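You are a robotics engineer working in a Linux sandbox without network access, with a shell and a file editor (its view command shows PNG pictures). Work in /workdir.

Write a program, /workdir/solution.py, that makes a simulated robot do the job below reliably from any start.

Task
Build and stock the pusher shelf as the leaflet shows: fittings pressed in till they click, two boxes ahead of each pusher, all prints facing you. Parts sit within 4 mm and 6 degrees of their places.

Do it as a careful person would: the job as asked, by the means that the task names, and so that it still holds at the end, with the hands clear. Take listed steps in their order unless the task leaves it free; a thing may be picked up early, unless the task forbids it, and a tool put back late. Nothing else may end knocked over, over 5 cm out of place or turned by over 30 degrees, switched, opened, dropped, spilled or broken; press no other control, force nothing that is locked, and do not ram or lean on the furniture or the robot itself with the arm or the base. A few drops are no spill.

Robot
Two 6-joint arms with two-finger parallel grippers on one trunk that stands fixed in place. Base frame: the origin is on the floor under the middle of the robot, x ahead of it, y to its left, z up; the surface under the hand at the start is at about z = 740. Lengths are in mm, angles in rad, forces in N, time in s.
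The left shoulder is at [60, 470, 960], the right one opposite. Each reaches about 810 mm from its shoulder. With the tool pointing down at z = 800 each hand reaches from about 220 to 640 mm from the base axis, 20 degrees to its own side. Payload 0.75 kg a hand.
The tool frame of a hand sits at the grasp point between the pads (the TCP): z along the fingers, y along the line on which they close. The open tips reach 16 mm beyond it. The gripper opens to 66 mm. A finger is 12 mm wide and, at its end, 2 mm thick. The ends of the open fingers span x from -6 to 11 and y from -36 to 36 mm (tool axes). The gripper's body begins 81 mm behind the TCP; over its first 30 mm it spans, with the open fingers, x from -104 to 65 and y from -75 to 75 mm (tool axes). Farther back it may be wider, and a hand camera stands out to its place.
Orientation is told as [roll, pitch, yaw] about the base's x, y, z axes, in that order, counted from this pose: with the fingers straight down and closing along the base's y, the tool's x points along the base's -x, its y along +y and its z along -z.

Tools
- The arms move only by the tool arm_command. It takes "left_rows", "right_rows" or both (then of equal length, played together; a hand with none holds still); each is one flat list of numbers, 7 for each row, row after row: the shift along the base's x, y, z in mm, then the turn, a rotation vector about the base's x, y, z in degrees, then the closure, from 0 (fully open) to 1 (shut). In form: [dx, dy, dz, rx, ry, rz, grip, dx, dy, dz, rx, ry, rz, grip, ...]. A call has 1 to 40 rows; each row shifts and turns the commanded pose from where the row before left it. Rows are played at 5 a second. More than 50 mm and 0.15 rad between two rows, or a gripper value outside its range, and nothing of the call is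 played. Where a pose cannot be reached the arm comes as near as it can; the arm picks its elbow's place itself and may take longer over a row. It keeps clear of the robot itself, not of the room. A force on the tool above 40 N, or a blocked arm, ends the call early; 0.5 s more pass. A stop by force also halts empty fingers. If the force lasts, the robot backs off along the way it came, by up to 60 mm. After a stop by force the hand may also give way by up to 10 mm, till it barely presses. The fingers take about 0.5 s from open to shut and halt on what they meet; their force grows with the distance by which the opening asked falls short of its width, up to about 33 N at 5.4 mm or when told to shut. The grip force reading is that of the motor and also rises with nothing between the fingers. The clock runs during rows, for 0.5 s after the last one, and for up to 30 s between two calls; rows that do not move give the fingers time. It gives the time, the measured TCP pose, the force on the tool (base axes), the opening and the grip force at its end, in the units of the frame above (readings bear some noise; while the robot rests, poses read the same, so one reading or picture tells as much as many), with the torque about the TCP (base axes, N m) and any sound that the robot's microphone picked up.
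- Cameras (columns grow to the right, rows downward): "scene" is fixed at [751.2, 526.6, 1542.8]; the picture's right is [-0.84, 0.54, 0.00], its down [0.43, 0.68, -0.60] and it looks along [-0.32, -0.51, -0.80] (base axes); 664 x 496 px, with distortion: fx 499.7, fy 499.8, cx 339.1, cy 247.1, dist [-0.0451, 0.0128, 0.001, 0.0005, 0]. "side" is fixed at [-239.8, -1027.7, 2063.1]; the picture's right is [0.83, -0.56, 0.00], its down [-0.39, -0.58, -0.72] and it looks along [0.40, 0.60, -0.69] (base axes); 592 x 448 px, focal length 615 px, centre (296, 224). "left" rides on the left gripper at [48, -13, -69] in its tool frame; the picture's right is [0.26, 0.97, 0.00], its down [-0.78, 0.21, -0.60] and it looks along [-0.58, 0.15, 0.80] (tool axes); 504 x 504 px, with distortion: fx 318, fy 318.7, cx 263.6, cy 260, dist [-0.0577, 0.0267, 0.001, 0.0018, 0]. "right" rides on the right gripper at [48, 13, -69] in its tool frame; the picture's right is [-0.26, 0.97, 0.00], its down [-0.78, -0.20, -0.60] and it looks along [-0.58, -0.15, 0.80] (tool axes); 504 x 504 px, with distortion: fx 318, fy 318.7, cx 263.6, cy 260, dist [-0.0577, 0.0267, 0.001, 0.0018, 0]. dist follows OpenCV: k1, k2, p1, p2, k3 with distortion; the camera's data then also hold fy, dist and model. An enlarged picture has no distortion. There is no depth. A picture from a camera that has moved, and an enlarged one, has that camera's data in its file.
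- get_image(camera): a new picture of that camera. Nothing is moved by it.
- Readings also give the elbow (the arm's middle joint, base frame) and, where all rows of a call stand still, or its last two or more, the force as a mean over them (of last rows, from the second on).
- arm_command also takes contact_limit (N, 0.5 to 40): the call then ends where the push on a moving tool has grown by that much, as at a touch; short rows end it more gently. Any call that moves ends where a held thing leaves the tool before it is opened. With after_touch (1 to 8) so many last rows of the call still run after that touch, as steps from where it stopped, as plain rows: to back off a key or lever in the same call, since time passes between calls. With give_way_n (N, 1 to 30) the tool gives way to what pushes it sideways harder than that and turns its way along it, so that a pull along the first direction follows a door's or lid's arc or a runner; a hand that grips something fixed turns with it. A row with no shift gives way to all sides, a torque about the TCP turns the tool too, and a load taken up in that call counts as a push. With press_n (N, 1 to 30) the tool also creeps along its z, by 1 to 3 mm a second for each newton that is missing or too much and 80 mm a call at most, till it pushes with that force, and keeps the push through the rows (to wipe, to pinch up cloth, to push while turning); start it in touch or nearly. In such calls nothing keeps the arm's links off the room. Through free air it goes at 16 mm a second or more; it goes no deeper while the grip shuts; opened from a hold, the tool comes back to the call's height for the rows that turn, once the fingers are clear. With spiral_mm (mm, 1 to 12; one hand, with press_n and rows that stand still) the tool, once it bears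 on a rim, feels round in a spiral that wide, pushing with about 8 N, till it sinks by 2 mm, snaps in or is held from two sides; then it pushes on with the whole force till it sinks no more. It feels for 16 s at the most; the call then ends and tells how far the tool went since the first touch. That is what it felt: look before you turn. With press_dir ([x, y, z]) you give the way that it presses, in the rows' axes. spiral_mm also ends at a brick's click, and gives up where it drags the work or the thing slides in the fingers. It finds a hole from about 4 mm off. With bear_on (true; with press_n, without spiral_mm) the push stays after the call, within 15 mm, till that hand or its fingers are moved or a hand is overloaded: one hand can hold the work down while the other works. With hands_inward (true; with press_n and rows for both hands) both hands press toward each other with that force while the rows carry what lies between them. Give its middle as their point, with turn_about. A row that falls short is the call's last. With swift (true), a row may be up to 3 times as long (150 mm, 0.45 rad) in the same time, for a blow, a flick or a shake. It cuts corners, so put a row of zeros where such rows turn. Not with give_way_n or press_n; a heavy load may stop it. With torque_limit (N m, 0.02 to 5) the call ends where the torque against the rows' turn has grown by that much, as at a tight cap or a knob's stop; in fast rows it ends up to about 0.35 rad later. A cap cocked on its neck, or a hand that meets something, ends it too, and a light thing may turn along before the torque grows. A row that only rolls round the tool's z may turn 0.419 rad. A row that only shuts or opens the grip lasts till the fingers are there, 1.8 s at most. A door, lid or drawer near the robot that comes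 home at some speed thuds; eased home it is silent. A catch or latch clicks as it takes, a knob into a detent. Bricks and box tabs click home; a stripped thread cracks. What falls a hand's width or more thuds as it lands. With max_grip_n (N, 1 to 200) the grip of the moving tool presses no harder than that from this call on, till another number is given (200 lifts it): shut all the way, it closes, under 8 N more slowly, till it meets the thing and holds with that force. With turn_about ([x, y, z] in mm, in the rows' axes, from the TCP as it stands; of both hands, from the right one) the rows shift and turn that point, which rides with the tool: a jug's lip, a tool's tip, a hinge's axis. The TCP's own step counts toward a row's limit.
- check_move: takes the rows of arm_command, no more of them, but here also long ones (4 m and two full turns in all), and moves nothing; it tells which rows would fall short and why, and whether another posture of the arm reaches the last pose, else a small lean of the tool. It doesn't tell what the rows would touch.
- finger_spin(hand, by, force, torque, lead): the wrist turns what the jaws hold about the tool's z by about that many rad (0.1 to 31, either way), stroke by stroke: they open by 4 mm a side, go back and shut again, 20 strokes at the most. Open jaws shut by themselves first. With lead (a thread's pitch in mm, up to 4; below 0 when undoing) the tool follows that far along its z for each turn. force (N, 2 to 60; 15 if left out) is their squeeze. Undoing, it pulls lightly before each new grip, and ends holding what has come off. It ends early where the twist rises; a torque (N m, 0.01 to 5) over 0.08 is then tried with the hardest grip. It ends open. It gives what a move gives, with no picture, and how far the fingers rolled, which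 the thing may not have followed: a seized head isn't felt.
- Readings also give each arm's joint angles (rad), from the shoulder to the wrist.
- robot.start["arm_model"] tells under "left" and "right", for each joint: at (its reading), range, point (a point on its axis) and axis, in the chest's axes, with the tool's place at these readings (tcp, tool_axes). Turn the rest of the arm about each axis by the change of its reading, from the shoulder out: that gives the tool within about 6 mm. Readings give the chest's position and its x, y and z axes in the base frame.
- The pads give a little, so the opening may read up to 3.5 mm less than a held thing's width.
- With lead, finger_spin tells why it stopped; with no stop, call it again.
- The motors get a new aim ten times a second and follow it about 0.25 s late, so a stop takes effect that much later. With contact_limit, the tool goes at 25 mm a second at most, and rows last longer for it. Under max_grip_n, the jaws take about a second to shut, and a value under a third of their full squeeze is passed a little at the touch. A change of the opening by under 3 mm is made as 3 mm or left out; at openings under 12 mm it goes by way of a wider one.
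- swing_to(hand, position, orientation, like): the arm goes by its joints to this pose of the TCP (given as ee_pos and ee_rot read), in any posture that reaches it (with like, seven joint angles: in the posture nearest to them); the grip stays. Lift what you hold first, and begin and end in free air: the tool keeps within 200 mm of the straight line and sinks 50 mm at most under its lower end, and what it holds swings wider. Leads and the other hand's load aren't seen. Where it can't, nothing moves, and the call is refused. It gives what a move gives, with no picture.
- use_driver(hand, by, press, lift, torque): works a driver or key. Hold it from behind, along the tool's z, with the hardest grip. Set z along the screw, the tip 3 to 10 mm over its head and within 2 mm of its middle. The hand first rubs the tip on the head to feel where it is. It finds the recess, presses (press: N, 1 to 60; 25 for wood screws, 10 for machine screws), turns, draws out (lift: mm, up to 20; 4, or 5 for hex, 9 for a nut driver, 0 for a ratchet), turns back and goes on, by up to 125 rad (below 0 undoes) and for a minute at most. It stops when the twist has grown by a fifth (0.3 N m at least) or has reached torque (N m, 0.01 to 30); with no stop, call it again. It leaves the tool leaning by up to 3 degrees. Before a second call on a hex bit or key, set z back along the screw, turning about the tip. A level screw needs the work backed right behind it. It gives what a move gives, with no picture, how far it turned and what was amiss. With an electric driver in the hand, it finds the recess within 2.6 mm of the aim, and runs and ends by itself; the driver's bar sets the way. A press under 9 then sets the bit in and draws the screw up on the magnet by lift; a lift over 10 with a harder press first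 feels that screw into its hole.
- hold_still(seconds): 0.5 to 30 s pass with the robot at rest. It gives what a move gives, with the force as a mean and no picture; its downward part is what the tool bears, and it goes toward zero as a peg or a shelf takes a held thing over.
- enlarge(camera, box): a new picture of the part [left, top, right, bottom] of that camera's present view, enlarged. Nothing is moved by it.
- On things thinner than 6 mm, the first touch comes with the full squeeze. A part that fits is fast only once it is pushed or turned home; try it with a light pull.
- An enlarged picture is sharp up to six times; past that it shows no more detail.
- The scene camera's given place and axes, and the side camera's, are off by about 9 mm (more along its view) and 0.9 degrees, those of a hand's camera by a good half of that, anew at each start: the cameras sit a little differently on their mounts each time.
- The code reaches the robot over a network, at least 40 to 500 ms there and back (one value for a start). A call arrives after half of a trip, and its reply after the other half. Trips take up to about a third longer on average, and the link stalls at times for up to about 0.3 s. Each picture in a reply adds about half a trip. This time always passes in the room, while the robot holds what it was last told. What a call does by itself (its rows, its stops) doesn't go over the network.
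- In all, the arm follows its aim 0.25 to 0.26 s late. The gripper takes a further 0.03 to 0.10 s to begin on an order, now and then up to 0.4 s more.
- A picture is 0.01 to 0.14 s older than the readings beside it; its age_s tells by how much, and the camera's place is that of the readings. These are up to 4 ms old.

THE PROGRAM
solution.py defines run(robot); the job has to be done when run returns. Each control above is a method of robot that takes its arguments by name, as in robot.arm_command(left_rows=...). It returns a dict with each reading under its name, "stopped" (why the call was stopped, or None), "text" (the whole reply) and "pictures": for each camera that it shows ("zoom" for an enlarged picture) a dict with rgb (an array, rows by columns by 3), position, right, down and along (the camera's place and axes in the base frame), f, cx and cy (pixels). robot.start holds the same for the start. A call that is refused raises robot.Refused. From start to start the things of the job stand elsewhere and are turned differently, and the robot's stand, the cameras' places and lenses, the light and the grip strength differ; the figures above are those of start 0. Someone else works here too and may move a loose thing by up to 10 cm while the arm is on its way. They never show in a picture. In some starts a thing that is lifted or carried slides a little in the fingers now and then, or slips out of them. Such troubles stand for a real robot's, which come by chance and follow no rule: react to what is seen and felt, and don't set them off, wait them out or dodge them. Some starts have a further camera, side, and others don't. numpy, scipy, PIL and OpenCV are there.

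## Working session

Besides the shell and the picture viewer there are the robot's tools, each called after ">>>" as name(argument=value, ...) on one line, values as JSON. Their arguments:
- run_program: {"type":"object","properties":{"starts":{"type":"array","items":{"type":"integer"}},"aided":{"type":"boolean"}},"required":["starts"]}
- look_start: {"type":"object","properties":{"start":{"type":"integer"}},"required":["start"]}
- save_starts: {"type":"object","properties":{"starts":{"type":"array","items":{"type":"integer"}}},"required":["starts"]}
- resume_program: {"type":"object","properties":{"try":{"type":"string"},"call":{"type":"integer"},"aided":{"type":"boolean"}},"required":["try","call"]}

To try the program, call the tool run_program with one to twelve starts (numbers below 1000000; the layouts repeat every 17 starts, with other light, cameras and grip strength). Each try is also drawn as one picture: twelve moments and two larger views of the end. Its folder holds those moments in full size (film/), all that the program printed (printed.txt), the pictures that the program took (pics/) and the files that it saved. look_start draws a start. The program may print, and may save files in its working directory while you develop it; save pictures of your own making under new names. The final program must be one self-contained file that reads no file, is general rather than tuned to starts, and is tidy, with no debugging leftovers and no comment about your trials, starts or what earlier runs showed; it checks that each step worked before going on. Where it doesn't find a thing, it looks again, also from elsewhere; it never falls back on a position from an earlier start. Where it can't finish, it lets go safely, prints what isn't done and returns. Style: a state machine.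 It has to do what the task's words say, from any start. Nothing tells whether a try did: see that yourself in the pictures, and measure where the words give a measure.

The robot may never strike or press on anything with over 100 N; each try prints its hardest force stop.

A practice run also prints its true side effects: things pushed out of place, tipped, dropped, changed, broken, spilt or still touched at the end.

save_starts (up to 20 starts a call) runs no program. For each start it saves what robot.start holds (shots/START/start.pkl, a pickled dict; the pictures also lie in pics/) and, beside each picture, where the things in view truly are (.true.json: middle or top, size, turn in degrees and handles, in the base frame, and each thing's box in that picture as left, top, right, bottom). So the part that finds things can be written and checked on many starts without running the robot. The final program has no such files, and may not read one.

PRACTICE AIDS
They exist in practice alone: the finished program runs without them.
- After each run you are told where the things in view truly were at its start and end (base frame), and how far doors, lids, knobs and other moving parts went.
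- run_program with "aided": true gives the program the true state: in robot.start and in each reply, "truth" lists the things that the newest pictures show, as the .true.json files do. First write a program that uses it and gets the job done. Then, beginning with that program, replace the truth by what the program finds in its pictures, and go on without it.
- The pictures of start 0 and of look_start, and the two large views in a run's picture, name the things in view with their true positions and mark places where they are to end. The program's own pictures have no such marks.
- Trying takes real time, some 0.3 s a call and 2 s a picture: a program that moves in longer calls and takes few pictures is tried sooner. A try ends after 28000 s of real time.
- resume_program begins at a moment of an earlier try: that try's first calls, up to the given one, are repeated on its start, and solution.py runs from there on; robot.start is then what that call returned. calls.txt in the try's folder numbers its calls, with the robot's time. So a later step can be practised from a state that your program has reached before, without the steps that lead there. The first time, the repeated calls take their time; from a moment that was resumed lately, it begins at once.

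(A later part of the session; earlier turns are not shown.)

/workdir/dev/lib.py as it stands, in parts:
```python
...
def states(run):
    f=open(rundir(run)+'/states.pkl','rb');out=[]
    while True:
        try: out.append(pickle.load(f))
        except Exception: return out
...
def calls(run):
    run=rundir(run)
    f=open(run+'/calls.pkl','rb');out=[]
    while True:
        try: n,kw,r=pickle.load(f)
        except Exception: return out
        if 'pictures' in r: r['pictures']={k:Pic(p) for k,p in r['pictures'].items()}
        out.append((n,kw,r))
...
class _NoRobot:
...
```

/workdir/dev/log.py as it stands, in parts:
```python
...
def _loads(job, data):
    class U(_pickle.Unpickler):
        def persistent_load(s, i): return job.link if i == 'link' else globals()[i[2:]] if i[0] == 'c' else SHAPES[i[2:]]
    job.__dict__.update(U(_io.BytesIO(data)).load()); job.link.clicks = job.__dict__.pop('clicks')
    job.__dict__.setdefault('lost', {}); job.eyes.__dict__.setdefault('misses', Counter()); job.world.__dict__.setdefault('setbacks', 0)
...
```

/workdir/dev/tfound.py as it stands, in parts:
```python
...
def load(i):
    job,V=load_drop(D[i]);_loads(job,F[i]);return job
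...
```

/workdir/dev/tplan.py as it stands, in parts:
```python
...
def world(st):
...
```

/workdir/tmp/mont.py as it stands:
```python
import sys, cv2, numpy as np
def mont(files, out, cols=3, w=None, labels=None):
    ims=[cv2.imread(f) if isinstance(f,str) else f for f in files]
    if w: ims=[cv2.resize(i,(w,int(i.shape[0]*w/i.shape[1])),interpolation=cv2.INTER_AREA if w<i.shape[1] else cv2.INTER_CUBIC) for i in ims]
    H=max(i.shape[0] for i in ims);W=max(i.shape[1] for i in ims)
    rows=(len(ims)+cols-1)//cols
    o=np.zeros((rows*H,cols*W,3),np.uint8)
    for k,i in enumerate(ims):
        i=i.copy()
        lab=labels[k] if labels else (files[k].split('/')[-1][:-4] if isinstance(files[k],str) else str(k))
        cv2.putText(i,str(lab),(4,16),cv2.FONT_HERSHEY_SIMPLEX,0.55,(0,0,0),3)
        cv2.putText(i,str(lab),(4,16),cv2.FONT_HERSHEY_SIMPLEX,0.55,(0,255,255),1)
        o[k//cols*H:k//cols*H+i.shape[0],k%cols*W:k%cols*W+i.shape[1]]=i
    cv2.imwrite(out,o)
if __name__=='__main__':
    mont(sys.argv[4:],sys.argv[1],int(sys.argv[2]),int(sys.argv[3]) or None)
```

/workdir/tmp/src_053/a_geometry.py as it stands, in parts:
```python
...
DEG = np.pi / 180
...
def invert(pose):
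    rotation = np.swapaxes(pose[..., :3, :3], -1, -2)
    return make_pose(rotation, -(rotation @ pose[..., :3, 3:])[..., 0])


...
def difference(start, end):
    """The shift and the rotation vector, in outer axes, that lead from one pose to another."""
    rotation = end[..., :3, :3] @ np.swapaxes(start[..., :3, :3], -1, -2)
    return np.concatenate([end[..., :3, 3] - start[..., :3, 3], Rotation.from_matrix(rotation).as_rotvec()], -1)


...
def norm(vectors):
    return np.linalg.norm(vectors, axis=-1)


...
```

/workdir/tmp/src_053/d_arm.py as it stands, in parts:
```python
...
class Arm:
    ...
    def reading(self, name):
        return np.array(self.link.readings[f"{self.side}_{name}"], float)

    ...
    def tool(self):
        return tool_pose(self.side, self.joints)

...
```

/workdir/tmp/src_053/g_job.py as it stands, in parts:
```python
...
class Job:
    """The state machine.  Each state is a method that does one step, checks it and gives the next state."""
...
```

View /workdir/tmp/a.png

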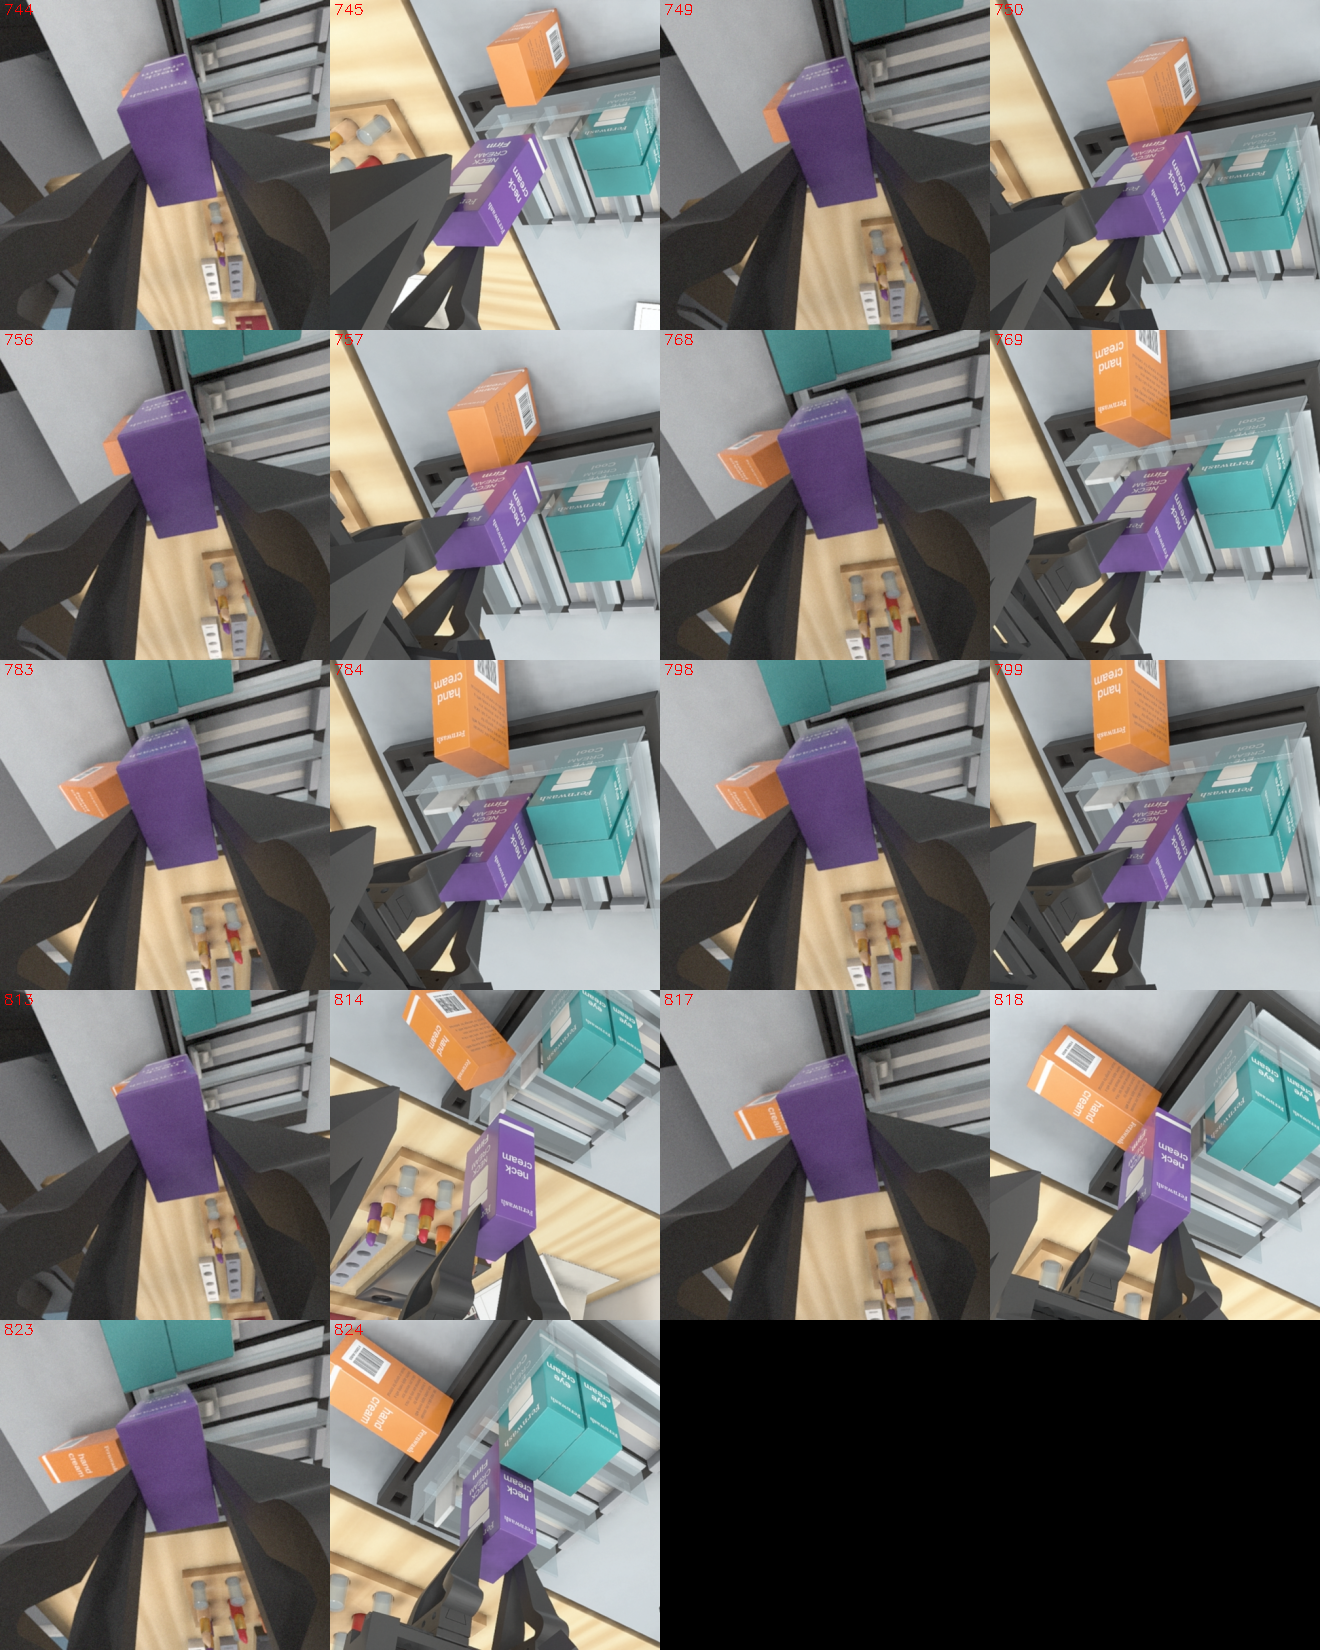

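```bash
cd /workdir; export OMP_NUM_THREADS=1 OPENBLAS_NUM_THREADS=1; sed -n 262,281p src/e_plan.py; grep -n "def way_in" -A22 src/b_shapes.py; for r in 95 96 102 103; do echo == $r; python3 dev/brief.py 053_start$r | grep -B1 -A1 '!!' | cut -c1-420; done
```

```text
    def plan_put_down(self, arm):
        """Gets rid of what an arm holds: back into the stand, or onto a free place."""
        thing, grip, _ = arm.load
        obstacles = self.obstacles(thing)
        slots = [self.stand.pose @ IN_STAND[thing.kind]] if thing.kind in IN_STAND else []
        for poses in (slots, self.spots(thing, -grip.pose[:3, Z], obstacles, [arm.side])):
            tools = np.array(poses).reshape(-1, 1, 4, 4) @ grip.pose
            scores = self.rate(arm.side, shift(z=np.array([50, 22, 0])) @ tools, grip.opening, obstacles)
            if scores.max(initial=UNFIT) > UNFIT / 2:
                return Plan(scores.max(), thing, None, [Leg(arm.side, grip, poses[scores.argmax()])])
        raise Trouble(f"there is no place to put the {thing.kind} down")

    def plan_drag(self, thing):
        """Draws a flat thing with a fingertip to where a hand can take it."""
        best = Plan(UNFIT, thing, None, [])
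        middle = thing.shape.hull.poses[-1, :3, 3] + thing.shape.hull.halves[-1] * np.round(thing.pose[Z, :3])
        for side, bearing, length in itertools.product(SIGN, np.arange(0, 360, 20) * DEG, (50, 90, 130, 170, 220, 280)):
            slide = length * np.array([np.cos(bearing), np.sin(bearing), 0])
            poses = between(thing.pose, shift(*slide) @ thing.pose, 8)
305:def way_in(step):
306-    """The part's poses on the deck, from where it waits to where it is let go.
307-
308-    The strip leans forward, so that the rear finger clears the fence and the boxes.
309-    """
310-    if step.kind in BOX_LOOKS:
311-        second = step.name.startswith("second")
312-        return np.array([shift(step.seat[X, 3], y, z) for y, z in
313-                         ((-92 if second else -84, 66), (-48, 66), (-49, 39 if second else 21))])
314-    rim = DECK_TOP - step.seat[Z, 3]
315-    if step.kind == "strip":
316-        return np.array([shift(0, y, z) @ step.seat @ turn(X, 14 * DEG) for y, z in ((-2, 60), (-2, rim + 3), (0, 0))])
317-    return np.array([shift(z=z) @ step.seat for z in ({"track": 24, "flag": 30}.get(step.kind, 52), rim + 3, 0)])
== 95
[518 t=846] reach divider divider 4 score 20 [(left, 44, 90), (right, 2.4, 0)] 527:pick 529:hand_over 546:insert 551:fit_in 570:press_home SNAP
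[580 t=948] reach fence fence score 33 [(right, 4, 0)] 592:pick 594:insert 598:fit_in !!fit_in the fence does not go in 656:recover 657:insert 661:fit_in SNAP
[719 t=1121] reach teal first teal box score 30 [(right, 28, 8)] 729:pick 731:insert 736:stock 752:check
== 96
[381 t=637] reach divider None score 19 [(left, 2.4, 15)] 388:pick 390:set_down
[399 t=675] reach divider divider 3 score 29 [(right, 2.4, 8)] 408:pick 410:insert !!insert the right arm has no free way 410:recover 412:insert 417:fit_in SNAP
[437 t=739] reach divider divider 2 score 18 [(left, 44, 90), (right, 2.4, 15)] 444:pick 446:hand_over 460:insert 466:fit_in SNAP
== 102
[335 t=668] reach divider divider 2 score 17 [(left, 44, 90), (right, 2.4, 15)] 343:pick 345:hand_over 358:insert 364:fit_in SNAP
[383 t=766] reach divider None score 17 [(left, 0, 130)] 393:drag !!drag the left arm cannot reach that far 394:recover !!recover the left arm cannot reach that far 395:recover 398:search
[406 t=808] reach divider None score 19 [(left, 0, 111)] 415:drag 419:search
== 103
 0:calibrate 14:survey !!survey the stand and the boxes are not all to be seen 64:recover 64:calibrate 78:survey
[128 t=244] reach track None score 20 [(right, 30, 23)] 136:pick 138:set_down
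```

```bash
cd /workdir; export OMP_NUM_THREADS=1 OPENBLAS_NUM_THREADS=1; sed -n 238,262p src/e_plan.py; python3 dev/brief.py 053_start95 592 720 1; python3 dev/brief.py 053_start96 399 420 1;  python3 dev/brief.py 053_start102 383 450 2; cat dev/raw.py;  python3 dev/raw.py 053_start102 388 398
```

```text
        inside = ((corners >= self.bounds[0]) & (corners <= self.bounds[1])).all((0, 2)) & (reaches.max(0) < 700)
        gaps = thing.shape.hull.at(poses[inside]).gap(obstacles, 30)
        brink = np.maximum(self.bounds[0, X] + 30 - corners[..., X].min(0), 0)
        costs = (np.maximum(reaches, 540).sum(0) + 0.1 * norm(places - thing.pose[:2, 3]) + 1.5 * brink)[inside] - 3 * gaps
        return poses[inside][[k for k in np.argsort(costs)[:1500] if gaps[k] > 11]]

    def plan_by_table(self, thing, seats=None, keep_out=NOTHING):
        """Puts the thing down where the builder can take it for its seat; without seats, just out of the way."""
        best = Plan(UNFIT, thing, None, [])
        for side in SIGN:
            picks = self.pick_scores(side, thing, thing.pose)
            if max(map(np.max, picks)) < UNFIT / 2:
                continue
            tested = 0
            for pose in self.spots(thing, thing.pose[Z, :3], self.obstacles(thing) + keep_out, (side, BUILDER if seats else side))[:400]:
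                score, grip = self.best_grip(thing, picks, self.pick_scores(side, thing, pose, picks))
                if seats and score > best.score:
                    score = min(score, max(self.best_grip(thing, seat, self.pick_scores(BUILDER, thing, pose, seat))[0] for seat in seats))
                if score > best.score:
                    best = Plan(score, thing, None, [Leg(side, grip, pose)])
                tested += best.score > UNFIT / 2
                if tested > 50:
                    break
        return best

 h2
 592:pick 593 take width 2.7 tip [342.4 15.5 782.7]
 594:insert
 598:fit_in h1 S[-1.2 -0.2 16.8 0.1 0.7 0.4] h2 S[-0.2 -0.3 14.6 0.2 0.2 -0.3] P16@52.1 P20@52.1 P24@52.1 P32@52.1 S[-1.9 3.9 10.9 1.1 0.6 -0.1] h1 S[-2.4 -0.5 15 0.3 -0.3 -0.8] h2 S[-0.8 0.4 15.4 0.6 -1.1 0.2] P16@51.8 P21@51.8 P24@51.8 P29@51.9 S[-2.7 4.4 11.2 1.4 0.1 0.1] h1 S[-0.3 0.5 15 0.6 -0.2 -0.1] P18@51.9 P21@52.0 P26@52.0 P31@51.9 S[-0.9 4.3 11.1 1.1 0.3 -0.1] h1 S[0.1 1.1 15.9 0.6 -0.1 0.1] h2 P20@52.4 P24@52.4 P29@52.4 S[-2.2 3.8 11.2 0.5 0.1 -0.1] !!fit_in the fence does not go in
 656:recover
 657:insert
 661:fit_in h2 S[0.6 -0.4 12.5 0.6 -0.7 -0.4] P21@51.8 P27@51.7 S[-0.5 5 11.6 0.6 0.2 -0.2] h2 S[-0.1 0.6 14.2 0.8 0 -0.2] P19@51.8 P21@51.8 P24@51.8 P33@51.8 S[-1.9 2.7 11 1.4 0 -0.1] h6 S[1 1.1 15.1 0.4 -0.3 -0.1] h2 P19@52.1 P19@52.1 P28@52.1 S[-1.3 4.3 11.3 0.3 0.4 -0.5] h2 S[-0.3 0.8 14.3 0.5 0 -0.2] P13@41.8 P14@41.8 P20@41.7 P22@41.7 SNAP P27@40.8
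[719 t=1121] reach teal first teal box score 30 [(right, 28, 8)]

[399 t=675] reach divider divider 3 score 29 [(right, 2.4, 8)] h0 h1
 408:pick 409 take width 1.9 tip [280.1 -149.2 770.3]
 410:insert !!insert the right arm has no free way
 410:recover
 412:insert
 417:fit_in

[383 t=766] reach divider None score 17 [(left, 0, 130)]
   try 74 [2.8 -2.9 0] try 70 [2.7 -1 0] try 75 [3 -1.8 0] 387 measure di74 d=[0.1 -0.4 0 0 0 0] drift [0 0 0 1 1 1] 0.0s h1[-0.1 -0.4 1.3] h1[-1.1 1 -1.7]
 393:drag P9@10.3 !!drag the left arm cannot reach that far
 394:recover !!recover the left arm cannot reach that far
 395:recover
 398:search
[406 t=808] reach divider None score 19 [(left, 0, 111)]
   try 76 [1.1 -2.1 0] try 76 [1.3 9.5 0] try 63 [1 0.4 0] 409 measure di76 de53 d=[0 0.2 0 0 0 -0.1] drift [0 -2 -1 1 -1 -1] 0.1s h2[1.6 -2 5.1] h0[0.1 -1 -0.3]
 415:drag P10@11.4
 419:search
   427 measure pu73 d=[-0.1 -1.4 0 0 0 0.5] drift [0 0 1 5 1 1] [0 0 1 5 1 1] 0.1s
   427 measure or84 d=[-2.6 1 0 0 0 0] drift [0 2 1 1 3 -2] [0 2 1 1 3 -2] 0.1s
[427 t=866] reach divider divider 4 score 21 [(left, 44, 90), (right, 2.4, 15)]
   try 81 [2.7 -0.4 -1.2] 430 measure di81 or48 d=[-0.1 0.2 -0.3 0 0.1 0] drift [0 -1 0 0 1 0] 0.1s
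   432 measure di80 d=[0.5 -0.4 -1.2 -0.2 1.2 0.2] drift [0 -3 -1 0 0 0] 0.1s h0[-0.2 1.5 -0.3] h0[-0.7 1 -1.8]
 435:pick 436 take width 43.0 tip [462.7 358.2 745.1]
 437:hand_over
   try 54 [-0.4 -0.4 4] try 55 [-8.9 -6.7 -3] try 42 [-1.8 -0.7 7.6] try 43 [-8.4 3 6.1] try 53 [-5.4 0.4 8.4] try 54 [4 -1.6 -1] try 43 [5.6 -3.4 -2.7] 442 measure di55 fe37 fl0 d=[-1.3 -0.5 -3.1 -0.3 0
   445 measure di55 fe4 fl0 d=[2.3 1.8 0.3 -0.2 -0.3 -0.1] drift [-3 2 0 2 -4 2] [1 -2 0 -1 2 -2] hand [-2.5 -0.1 6.8 0.4 -1.9 0.8] 0.2s h1[-0.4 -0.3 -0.2] h0[-0.9 -0.6 0.7] 448 take width 2.5 tip [361.2 -60.5 905.9]
 450:insert
exec(open('/workdir/dev/lib.py').read())
C=calls(sys.argv[1]);n0=C[0][1].get('n',0);np.set_printoptions(precision=1)
for i in range(int(sys.argv[2]),min(int(sys.argv[3])+1,n0+len(C))):
    n,kw,r=C[i-n0]
    if n!='arm_command': print(i,n,kw.get('camera'));continue
    s='left' if 'left_rows' in kw else 'right';rows=np.array(kw[s+'_rows']).reshape(-1,7)
    print(i,s[0],len(rows),rows[:,:6].sum(0),'g%.2f'%rows[-1,6],'pos',np.array(r[s+'_ee_pos']),'F',np.array(r[s+'_contact_force']),'w',r[s+'_width'],(r['stopped'] or '')[:70],r.get('heard') or '',{k:v for k,v in kw.items() if 'rows' not in k} or '')
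388 l 1 [0. 0. 0. 0. 0. 0.] g1.00 pos [622.5  59.4 822.8] F [-6.3  5.9  1.2] w 0.0   
389 l 5 [  2.   -6.1 -46.5  -0.3   0.   -1.1] g1.00 pos [623.6  55.6 776.2] F [-6.9  5.4  1.5] w 0.0   
390 l 2 [ 0.  -0.8  0.4 -0.2 -0.1 -0.1] g1.00 pos [623.8  54.1 775.5] F [-7.6  5.3  2.6] w 0.0   
391 l 4 [  0.1  -0.3 -17.5  -0.4   0.2   0.5] g1.00 pos [625.2  52.7 761.1] F [-7.1  4.6  3.3] w 0.0   
392 l 2 [-2.3  1.7 -2.4  1.   0.6 -0.6] g1.00 pos [624.8  52.8 761. ] F [-4.8  3.3  3.7] w 0.0   
393 l 2 [ 2.5 -1.8 -0.3 -0.4 -0.6  0. ] g1.00 pos [627.5  51.1 760.7] F [-0.8  0.7  1. ] w 0.0   
394 l 7 [ -7.9   5.6 -18.7   1.6   2.3  -0. ] g1.00 pos [626.6  52.2 760.3] F [-1.4  1.6  9.1] w 0.0   
395 l 1 [0. 0. 0. 0. 0. 0.] g0.85 pos [629.3  51.7 764.3] F [ 0.9 -0.1  0.5] w 10.0   
396 l 1 [0. 0. 0. 0. 0. 0.] g0.70 pos [630.9  52.1 767.1] F [ 1.4 -0.5  2.4] w 19.5   
397 r 1 [0. 0. 0. 0. 0. 0.] g0.73 pos [ 327.2 -400.8 1047.2] F [-0.8  0.2 -0.1] w 17.8   
398 l 6 [-31.7  28.7  57.2  -0.2  -0.6   0.2] g0.70 pos [583.9  87.2 781.7] F [ 6.1 -4.4 -3.3] w 20.0   
```

```bash
cd /workdir; export OMP_NUM_THREADS=1 OPENBLAS_NUM_THREADS=1; for r in runs/053_* runs/050_*; do python3 dev/brief.py $(basename $r) 0 9999 1 | awk -v r=$(basename $r) '/reach/{k=$4} /fit_in/ && k=="fence"{print r, $0}' | sed 's/ h[0-9]//g; s/ P[0-9-]*@/ @/g' | cut -c1-260; done
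```

```text
053_start100  561:fit_in S[0.5 -1.2 17.6 0 0 0.1] S[1.9 0.3 14.1 0.6 1 0.5] S[-0.2 -0.3 13.4 0.4 -0.9 -0.1] @52.6 @43.6 @43.5 SNAP @42.6
053_start101  505:fit_in S[-0.1 0 12.7 0.6 0.5 -0.3] @54.8 @54.7 @54.7 @54.5 @49.4 S[-3.4 0.4 6.2 0.9 3.8 0.6] S[0.7 -1.1 12 -0.8 -0.5 -0.3] S[1.3 -0.9 13.4 -0.8 -0.3 0] @53.1 @53.1 @52.8 SNAP @43.6
053_start102  488:fit_in S[-2.3 0.3 10 0.5 1.1 0.3] S[-1.7 -0.9 14.1 -0.7 0.3 0.3] S[0.3 -0.1 15.2 -0.7 -0.3 0] @60.0 @55.0 @54.9 @54.8 @54.8 S[1.5 0.1 5.1 -0.7 3.3 0.5] S[0.8 0.2 13.2 0.1 0.4 -0.2] @54.0 @53.9 @53.9 @53.8 S[-0.6 0.1 5.3 -0.1 2.8 -0.2] S[2.5 0
053_start103  601:fit_in S[-1.4 -0.6 17.9 0 0.5 0] S[-0.4 -0.5 15.1 0 0.3 0.1] @45.5 @45.5 @45.5 @45.1 @44.8 @44.7 S[0.1 0.3 3.5 1.2 1.3 0.2]
053_start104  525:fit_in S[-0.7 -0.3 14.4 0.2 0.2 0.1] @54.4 @53.9 @53.8 @53.7 S[-4.4 0.6 10.1 0.2 1.1 -0.3] S[1.6 0 13.8 0.5 0.1 0.2] @46.4 @45.7 @45.5 @45.4 SNAP @44.3
053_start105  533:fit_in S[-2.2 -0.6 17.7 0.1 0.9 0.4] S[-0.6 -0.4 13.6 0.4 0.1 0] @44.7 @44.6 @44.6 @44.5 SNAP @43.8
053_start106  485:fit_in S[-0.9 -0.8 13.6 0.6 1.5 0.3] S[-1.2 0.4 15.3 -0.2 -0.2 0.2] @49.0 @48.9 @48.9 @48.8 @48.7 S[2 0 5.4 0 2.9 0.3] S[0.2 -0.2 14.4 0.2 0.7 -0.2] @53.3 @53.3 @53.3 @53.3 S[-2.7 0.3 8.5 1 1.7 -0.3] S[2 0.1 15.6 0.2 0.5 -0.1] @49.3 @49.3 @49
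053_start95  598:fit_in S[-1.2 -0.2 16.8 0.1 0.7 0.4] S[-0.2 -0.3 14.6 0.2 0.2 -0.3] @52.1 @52.1 @52.1 @52.1 S[-1.9 3.9 10.9 1.1 0.6 -0.1] S[-2.4 -0.5 15 0.3 -0.3 -0.8] S[-0.8 0.4 15.4 0.6 -1.1 0.2] @51.8 @51.8 @51.8 @51.9 S[-2.7 4.4 11.2 1.4 0.1 0.1] S[-0.3 0
053_start95  661:fit_in S[0.6 -0.4 12.5 0.6 -0.7 -0.4] @51.8 @51.7 S[-0.5 5 11.6 0.6 0.2 -0.2] S[-0.1 0.6 14.2 0.8 0 -0.2] @51.8 @51.8 @51.8 @51.8 S[-1.9 2.7 11 1.4 0 -0.1] S[1 1.1 15.1 0.4 -0.3 -0.1] @52.1 @52.1 @52.1 S[-1.3 4.3 11.3 0.3 0.4 -0.5] S[-0.3 0.8 
053_start96  560:fit_in S[-1.5 0.1 16 -0.2 0.9 0.5] S[0.6 0.3 12.7 0.1 0 0] @54.4 @54.3 @54.2 @54.2 S[-2.5 4.5 11.1 0.7 0.8 -0.2] S[0.6 -0.1 11.9 0.1 -0.9 -0.2] @54.5 @54.4 @54.4 @54.3 S[-1.8 2.4 10.9 0.7 0 -0.1] S[0.7 0.2 15.7 -0.3 -1 0] @45.1 @44.8 @44.7 @44
053_start97  608:fit_in S[-1.8 0.2 17.4 0.7 0.9 1] S[-0.6 -0.5 14.6 0.1 0.3 -0.1] @48.5 @48.5 @48.5 @48.5 @48.5 S[-2.7 0.4 6.2 1.1 3.5 0.4] S[1.2 -0.4 13.6 -0.6 0.7 0.4] @48.5 @48.5 @48.5 @48.5 @48.5 S[-4.8 0.6 6.6 0.4 3.5 0.4] S[1.3 0.3 13.6 0 0.4 0.1] S[2.9 
053_start98  552:fit_in S[-1 -1.1 15.3 0 1.4 0.3] @49.8 @49.7 @49.7 @49.5 @49.5 @49.4 S[-5.8 0.3 5.9 0.7 3.8 0.3] S[0.7 0 14.8 -0.2 0.4 0] @49.7 @49.7 @49.6 @49.4 @49.4 @49.2 S[-3.7 0.3 5.7 0.4 4.1 0.4] S[2.3 -1 13.7 0.1 0.2 0] @45.0 @44.9 @44.7 @44.6 SNAP @43
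053_start99  604:fit_in S[0.3 -1.2 13.6 0.4 -0.6 0.1] @54.2 @46.0 @45.7 @45.5 @45.2 @45.1 S[-0.2 0.6 2.5 1.1 0.9 0.3]
050_start66  552:fit_in S[1.4 -1.9 13.7 0 -1.9 -0.8] S[0.6 -0.6 14.3 -0.2 0.2 0.1] @54.4 @54.4 @54.2 @54.2 S[0.5 4.1 12.1 0.7 -0.6 -0.2] S[3.9 -0.4 13.6 0 0.7 0.8] S[0.4 0 13.6 -0.2 -0.2 -0.1] @48.1 SNAP @43.4
050_start67  794:fit_in S[-1.3 -0.4 15.2 0.9 0.5 0.1] S[-2.4 -1 13.5 1.1 0 0.1] S[-0.4 0 13.6 1.3 -0.7 -0.2] @55.2 @55.1 @55.1 @55.2 @55.1 S[-3.9 1.8 10.9 2.3 0.1 -0.2] S[-0.2 -0.3 15.8 0.2 0.1 0.4] @48.2 @48.1 @44.8 SNAP @43.8
050_start68  502:fit_in S[-1.4 -0.5 15.1 -0.2 1.1 0.5] S[-0.4 0 13.9 0.1 0.9 0] @53.1 @53.1 @52.3 @52.3 S[-3.7 4.3 10.6 1 1.5 0] S[1.8 -0.6 14 0 -1.1 -0.3] @52.4 @52.4 @52.3 S[-3.3 4.3 11.1 0.9 1 0.1] S[3.5 -0.5 13.2 0.3 -0.6 -0.3] @50.5 @50.4 SNAP @41.1
050_start69  579:fit_in S[-0.9 0.7 18.6 0.4 0.3 0.2] S[-1.3 0.4 14.1 0 0.3 -0.2] @46.1 @46.1 @46.1 @46.1 @46.1 S[-1.3 0.1 5.3 0.4 3 0.3] S[1.4 -0.7 14.8 -0.3 0.4 0.8] S[1.6 0.5 14.3 -0.6 0.1 -0.1] @45.8 @45.0 @45.1 @45.1 @45.1 @45.0 S[-0.1 -0.1 2.6 0.2 0.7 0.2
050_start70  507:fit_in S[-1.2 -1.2 15.4 0.1 1.1 0.7] S[-1.5 0.3 14.4 0.5 0.8 -0.1] S[-0.8 0 15.1 0.4 0.7 0.1] @54.2 @54.1 @54.0 @54.1 @53.9 S[-5.3 3.1 10.7 1.4 1.2 0.1] S[2.2 -0.1 11.7 0.2 -0.9 0.1] S[-0.7 0.7 16.4 0.3 0.5 0] S[1.5 0.4 13.3 0.1 -0.3 0] @54.2 
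050_start71  508:fit_in S[-0.2 -0.9 13.5 0.1 0.4 0.6] @51.8 @51.7 @51.7 @51.5 S[-4.3 1 9.9 0 1.2 -0.1] S[0.9 0.6 13.8 0.4 0.5 -0.1] @51.0 @50.7 SNAP @41.3
050_start73  669:fit_in S[0.5 -0.5 14.9 -0.3 -0.5 -0.1] @46.6 @46.1 @45.7 @45.6 @45.6 @45.6 S[0.1 0.3 2.7 0.6 0.6 0.1]
050_start74  624:fit_in S[-0.9 -0.6 13.6 0.3 0.6 0.7] S[-0.3 0.1 12.4 0.4 0.4 0.2] @49.8 @49.9 @49.9 @50.0 S[-4.1 0.7 6 0.8 3.8 0.5] S[-1.7 -0.4 13.2 0 -0.1 -0.3] S[1.3 -0.9 13.3 0.5 -0.3 0.2] @46.2 @46.2 @46.2 SNAP @46.0
050_start77  598:fit_in S[-1.8 0.5 13.7 0.2 0.5 -0.2] S[-0.9 -0.3 15.1 0.2 0.2 0] @45.2 @45.2 @45.2 @45.2 S[-0.3 1.1 4.9 0.7 2.8 -0.1] S[1.7 0.3 13.8 -0.3 0.4 0.2] @44.2 @43.7 @43.6 @43.6 @43.6 S[0.4 0.6 1.6 0.6 0.5 0.2]
050_start78  600:fit_in S[-2.2 -0.2 16.4 0.5 0.5 -0.2] S[-0.9 -0.2 14.9 0.5 0.2 -0.4] @52.4 @52.4 @52.4 @52.2 S[-1.1 0.9 9.7 0.4 0.1 -0.4] S[0.2 -0.2 13.7 0.4 0.2 -0.3] @47.1 @47.1 SNAP @43.0
050_start81  500:fit_in S[-0.5 0.5 15.4 0 1 0.1] @54.0 @53.9 @49.0 @48.9 @48.8 S[-3.6 0.3 5.9 1 3.7 0.4] S[0.1 -0.6 14.6 -0.6 0.9 0.1] S[-0.6 -0.2 14.3 -0.4 -0.3 -0.4] S[1.4 -0.2 14.6 -0.4 -0.9 0.1] @45.7 @45.3 @44.9 @44.8 @44.6 SNAP @43.7
```

```bash
cd /workdir; export OMP_NUM_THREADS=1 OPENBLAS_NUM_THREADS=1; cat > dev/descents.py <<'EOF'
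exec(open('/workdir/dev/lib.py').read())
np.set_printoptions(precision=1)
out=[]
for run in sorted(sum([glob.glob(f'/workdir/runs/{a}*') for a in sys.argv[1:]],[])):
    S=states(run);C=calls(run)
    for k,s in enumerate(S[:-1]):
        if s[1]!='fit_in': continue
        R=_NoRobot();R.start=C[0][2];job=Job(R);_loads(job,s[2]);arm=job.builder;kind=job.plan.thing.kind;D=invert(job.world.deck.pose);L=arm.load.pose
        rd=job.link.readings
        for c in C[:s[0]+1]: rd.update({a:b for a,b in c[2].items() if a!='pictures'})
        prev=D@arm.tool@L;first=True
        for i in range(s[0]+1,S[k+1][0]+1):
            n,kw,r=C[i];rd.update({a:b for a,b in r.items() if a!='pictures'});now=D@arm.tool@L
            if n=='arm_command' and 'right_rows' in kw:
                rows=np.array(kw['right_rows']).reshape(-1,7);mv=norm(rows[:,:3]);mv=mv[mv>1e-6]
                if len(mv)>=3 and mv.max()<3.7 and rows[:,2].sum()<-7:
                    d=difference(prev,now);out.append((os.path.basename(run),kind,i,first,d[:3],d[3:]/DEG,arm.reading('contact_force')[Z]));first=False
            prev=now
pickle.dump(out,open('/workdir/tmp/descents.pkl','wb'))
for kind in ('track','divider','fence','strip','flag'):
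    A=np.array([np.r_[o[4],o[5],o[6]] for o in out if o[1]==kind])
    if len(A): print(kind,len(A),'mean',A.mean(0),'sd',A.std(0))
for o in out:
    if o[1]=='fence': print(o[0],o[2],o[4],o[5],o[6])
EOF
python3 dev/descents.py 053
```

```text
track 56 mean [-0.1  0.1 -3.4  0.1  0.1  0.   6.8] sd [0.5 0.7 2.5 0.2 0.1 0.2 3. ]
divider 182 mean [ 0.   0.  -2.   0.   0.  -0.1 11.4] sd [0.5 0.6 2.4 0.2 0.2 0.1 6.3]
fence 71 mean [-0.4  0.8 -3.3  0.2  0.2  0.  14.8] sd [1.2 1.6 4.  0.3 0.3 0.2 6.7]
strip 33 mean [-0.9  2.  -4.7  0.2  0.2 -0.1 10.6] sd [1.1 1.6 3.4 0.2 0.2 0.2 2.4]
flag 12 mean [-0.2  0.4 -9.5  0.1  0.   0.   7. ] sd [0.5 0.6 3.5 0.2 0.1 0.1 6.5]
053_start100 578 [-1.   2.3 -3.3] [0.4 0.5 0.1] 15.2
053_start100 579 [-0.1 -0.1 -0.5] [-0.3  0.3 -0.2] 19.4
053_start100 580 [ 1.7 -1.8 -8.9] [-0.2 -0.6  0.2] 14.8
053_start100 581 [-0.   0.  -0.1] [ 0. -0. -0.] 18.3
053_start100 582 [-0.4  0.2 -0.9] [ 0.2 -0.  -0. ] 21.6
053_start101 512 [-2.9  1.6 -5.5] [ 0.3  0.5 -0.2] 10.6
053_start101 513 [-0.1 -0.4 -0. ] [0.  0.1 0.4] 11.7
053_start101 514 [ 0.   0.1 -0.1] [-0.  -0.  -0.1] 19.9
053_start101 515 [-0.1 -0.2  0. ] [0.  0.  0.1] 21.9
053_start101 537 [-0.2  2.5 -5. ] [ 0.3  0.6 -0.3] 14.7
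053_start101 538 [ 0.2 -1.  -1.2] [-0.2 -0.  -0. ] 17.3
053_start102 506 [ 1.7  0.6 -6.5] [0.4 0.1 0.4] 13.7
053_start102 520 [ 1.5  0.8 -7.3] [-0.1  0.  -0. ] 9.3
053_start102 534 [ -2.3  -0.2 -11.7] [0.3 0.3 0.3] 1.9
053_start103 610 [  1.    1.  -12.4] [-0.1  0.1 -0.1] 6.2
053_start104 530 [-2.3  2.2 -4.9] [ 0.4  0.6 -0. ] 10.7
053_start104 531 [-0.1  0.2 -0.4] [ 0.1  0.1 -0.1] 16.0
053_start104 543 [-1.   1.7 -4.3] [ 0.3  0.2 -0. ] 13.4
053_start105 542 [  0.3   0.3 -12.2] [-0.1  0.  -0.1] 4.6
053_start105 543 [-0.3  0.4 -0.3] [0.2 0.2 0.2] 10.2
053_start105 544 [ 0.1  0.1 -0.1] [ 0.1 -0.  -0. ] 15.1
053_start105 545 [ 0.1 -0.1 -0. ] [ 0.  -0.   0.1] 18.0
053_start106 499 [ 2.5  1.  -5.7] [ 0.4 -0.1 -0.2] 14.6
053_start106 515 [-0.7  3.  -3.8] [ 1.   0.4 -0.1] 12.9
053_start106 530 [-1.9  0.  -9. ] [0.4 0.3 0.1] 9.5
053_start106 545 [-1.3  2.5 -3. ] [ 0.6  0.4 -0.2] 11.4
053_start95 607 [-1.3  4.6 -4.1] [ 0.9  0.5 -0. ] 13.6
053_start95 623 [-1.2  4.9 -3.7] [ 1.   0.7 -0. ] 12.2
053_start95 636 [-0.4  4.4 -4. ] [ 0.6  0.4 -0.1] 12.2
053_start95 650 [-1.9  4.  -3.3] [ 0.6  0.9 -0.1] 14.2
053_start95 667 [-0.7  6.5 -0.4] [ 1.1  0.6 -0.1] 17.4
053_start95 678 [-1.5  2.2 -3.6] [0.5 0.7 0.3] 14.6
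053_start95 698 [-1.7  4.  -4.4] [ 0.5  0.9 -0.4] 13.4
053_start95 710 [  0.1  -0.3 -13.5] [-0.1 -0.1  0.2] 3.6
053_start96 571 [-1.5  4.2 -2.9] [ 0.7  0.6 -0.3] 14.6
053_start96 572 [-0.7  0.3 -0. ] [0.  0.3 0.2] 17.7
053_start96 573 [-0.  -0.  -0.1] [-0.  0.  0.] 23.0
053_start96 574 [-0.  -0.3 -0.1] [-0.  0.  0.] 24.1
053_start96 575 [ 0.1 -0.1 -0. ] [-0.1 -0.1  0. ] 29.2
053_start96 588 [-1.9  2.5 -4.8] [ 0.6  0.6 -0. ] 11.0
053_start96 589 [-0.2  0.2 -0.1] [-0.   0.2  0.1] 17.3
053_start96 590 [ 0.1 -0.  -0.1] [-0.  -0.1  0.1] 19.6
053_start96 591 [ 0.  -0.1 -0. ] [-0.1  0.   0. ] 25.9
053_start96 592 [ 0.1 -0.1 -0.1] [ 0.  -0.1 -0.1] 27.8
053_start96 601 [ -0.2   0.4 -13.1] [ 0.3  0.2 -0.1] 2.7
053_start96 602 [ 0.9 -1.4 -1.6] [-0.3 -0.2  0.1] 6.9
053_start96 603 [ 0.1  0.1 -0.2] [-0.  -0.   0.2] 10.6
053_start96 604 [ 0.1  0.  -0.1] [-0.  -0.1  0.1] 16.1
053_start97 618 [  0.2   1.  -10.2] [-0.   0.4  0. ] 7.2
053_start97 619 [ 0.   0.3 -0. ] [ 0.1 -0.   0.2] 14.9
053_start97 620 [0.  0.1 0. ] [0.1 0.1 0. ] 17.6
053_start97 621 [ 0.1 -0.  -0. ] [-0.  -0.1  0.1] 23.2
053_start97 622 [ 0.1 -0.2 -0. ] [ 0. -0. -0.] 26.5
053_start97 623 [ 0.2 -0.2  0.1] [ 0.1 -0.2  0.2] 31.1
053_start97 632 [-3.   1.3 -8.7] [ 0.4  0.6 -0.1] 6.4
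053_start97 633 [-0.   0.2 -0.1] [0.2 0.  0.1] 14.6
053_start97 634 [ 0.2 -0.5  0.1] [-0.2 -0.1  0.4] 16.0
053_start97 635 [ 0.1 -0.  -0. ] [ 0.1 -0.   0.1] 21.2
053_start97 636 [ 0.1 -0.  -0. ] [ 0. -0. -0.] 25.3
053_start97 637 [ 0.1 -0.1 -0. ] [ 0.1 -0.   0.2] 30.0
053_start97 653 [-3.6  0.2 -7.8] [ 0.4  0.7 -0.1] 7.2
053_start97 654 [ 0.9 -0.5 -5.1] [-0.1 -0.  -0. ] 7.2
053_start97 655 [ 0.3 -0.1 -0.1] [-0.  -0.2  0.1] 11.6
053_start97 656 [ 0.2  0.1 -0. ] [-0.  -0.1  0.1] 15.8
053_start97 657 [ 0.1 -0.  -0. ] [ 0. -0. -0.] 18.5
053_start98 560 [-4.1  0.4 -7.4] [0.3 0.7 0. ] 7.2
053_start98 561 [ 1.5 -0.2 -3.9] [ 0.  -0.2  0.1] 10.1
053_start98 574 [-1.8  0.2 -9.5] [0.4 0.3 0.2] 5.8
053_start98 595 [ -0.8   0.7 -11.7] [ 0.3  0.1 -0.1] 3.7
053_start99 615 [-1.8  3.1 -4.1] [ 0.3  0.8 -0.2] 12.6
053_start99 616 [ 0.1  0.3 -0.1] [ 0.1  0.  -0. ] 17.6
```

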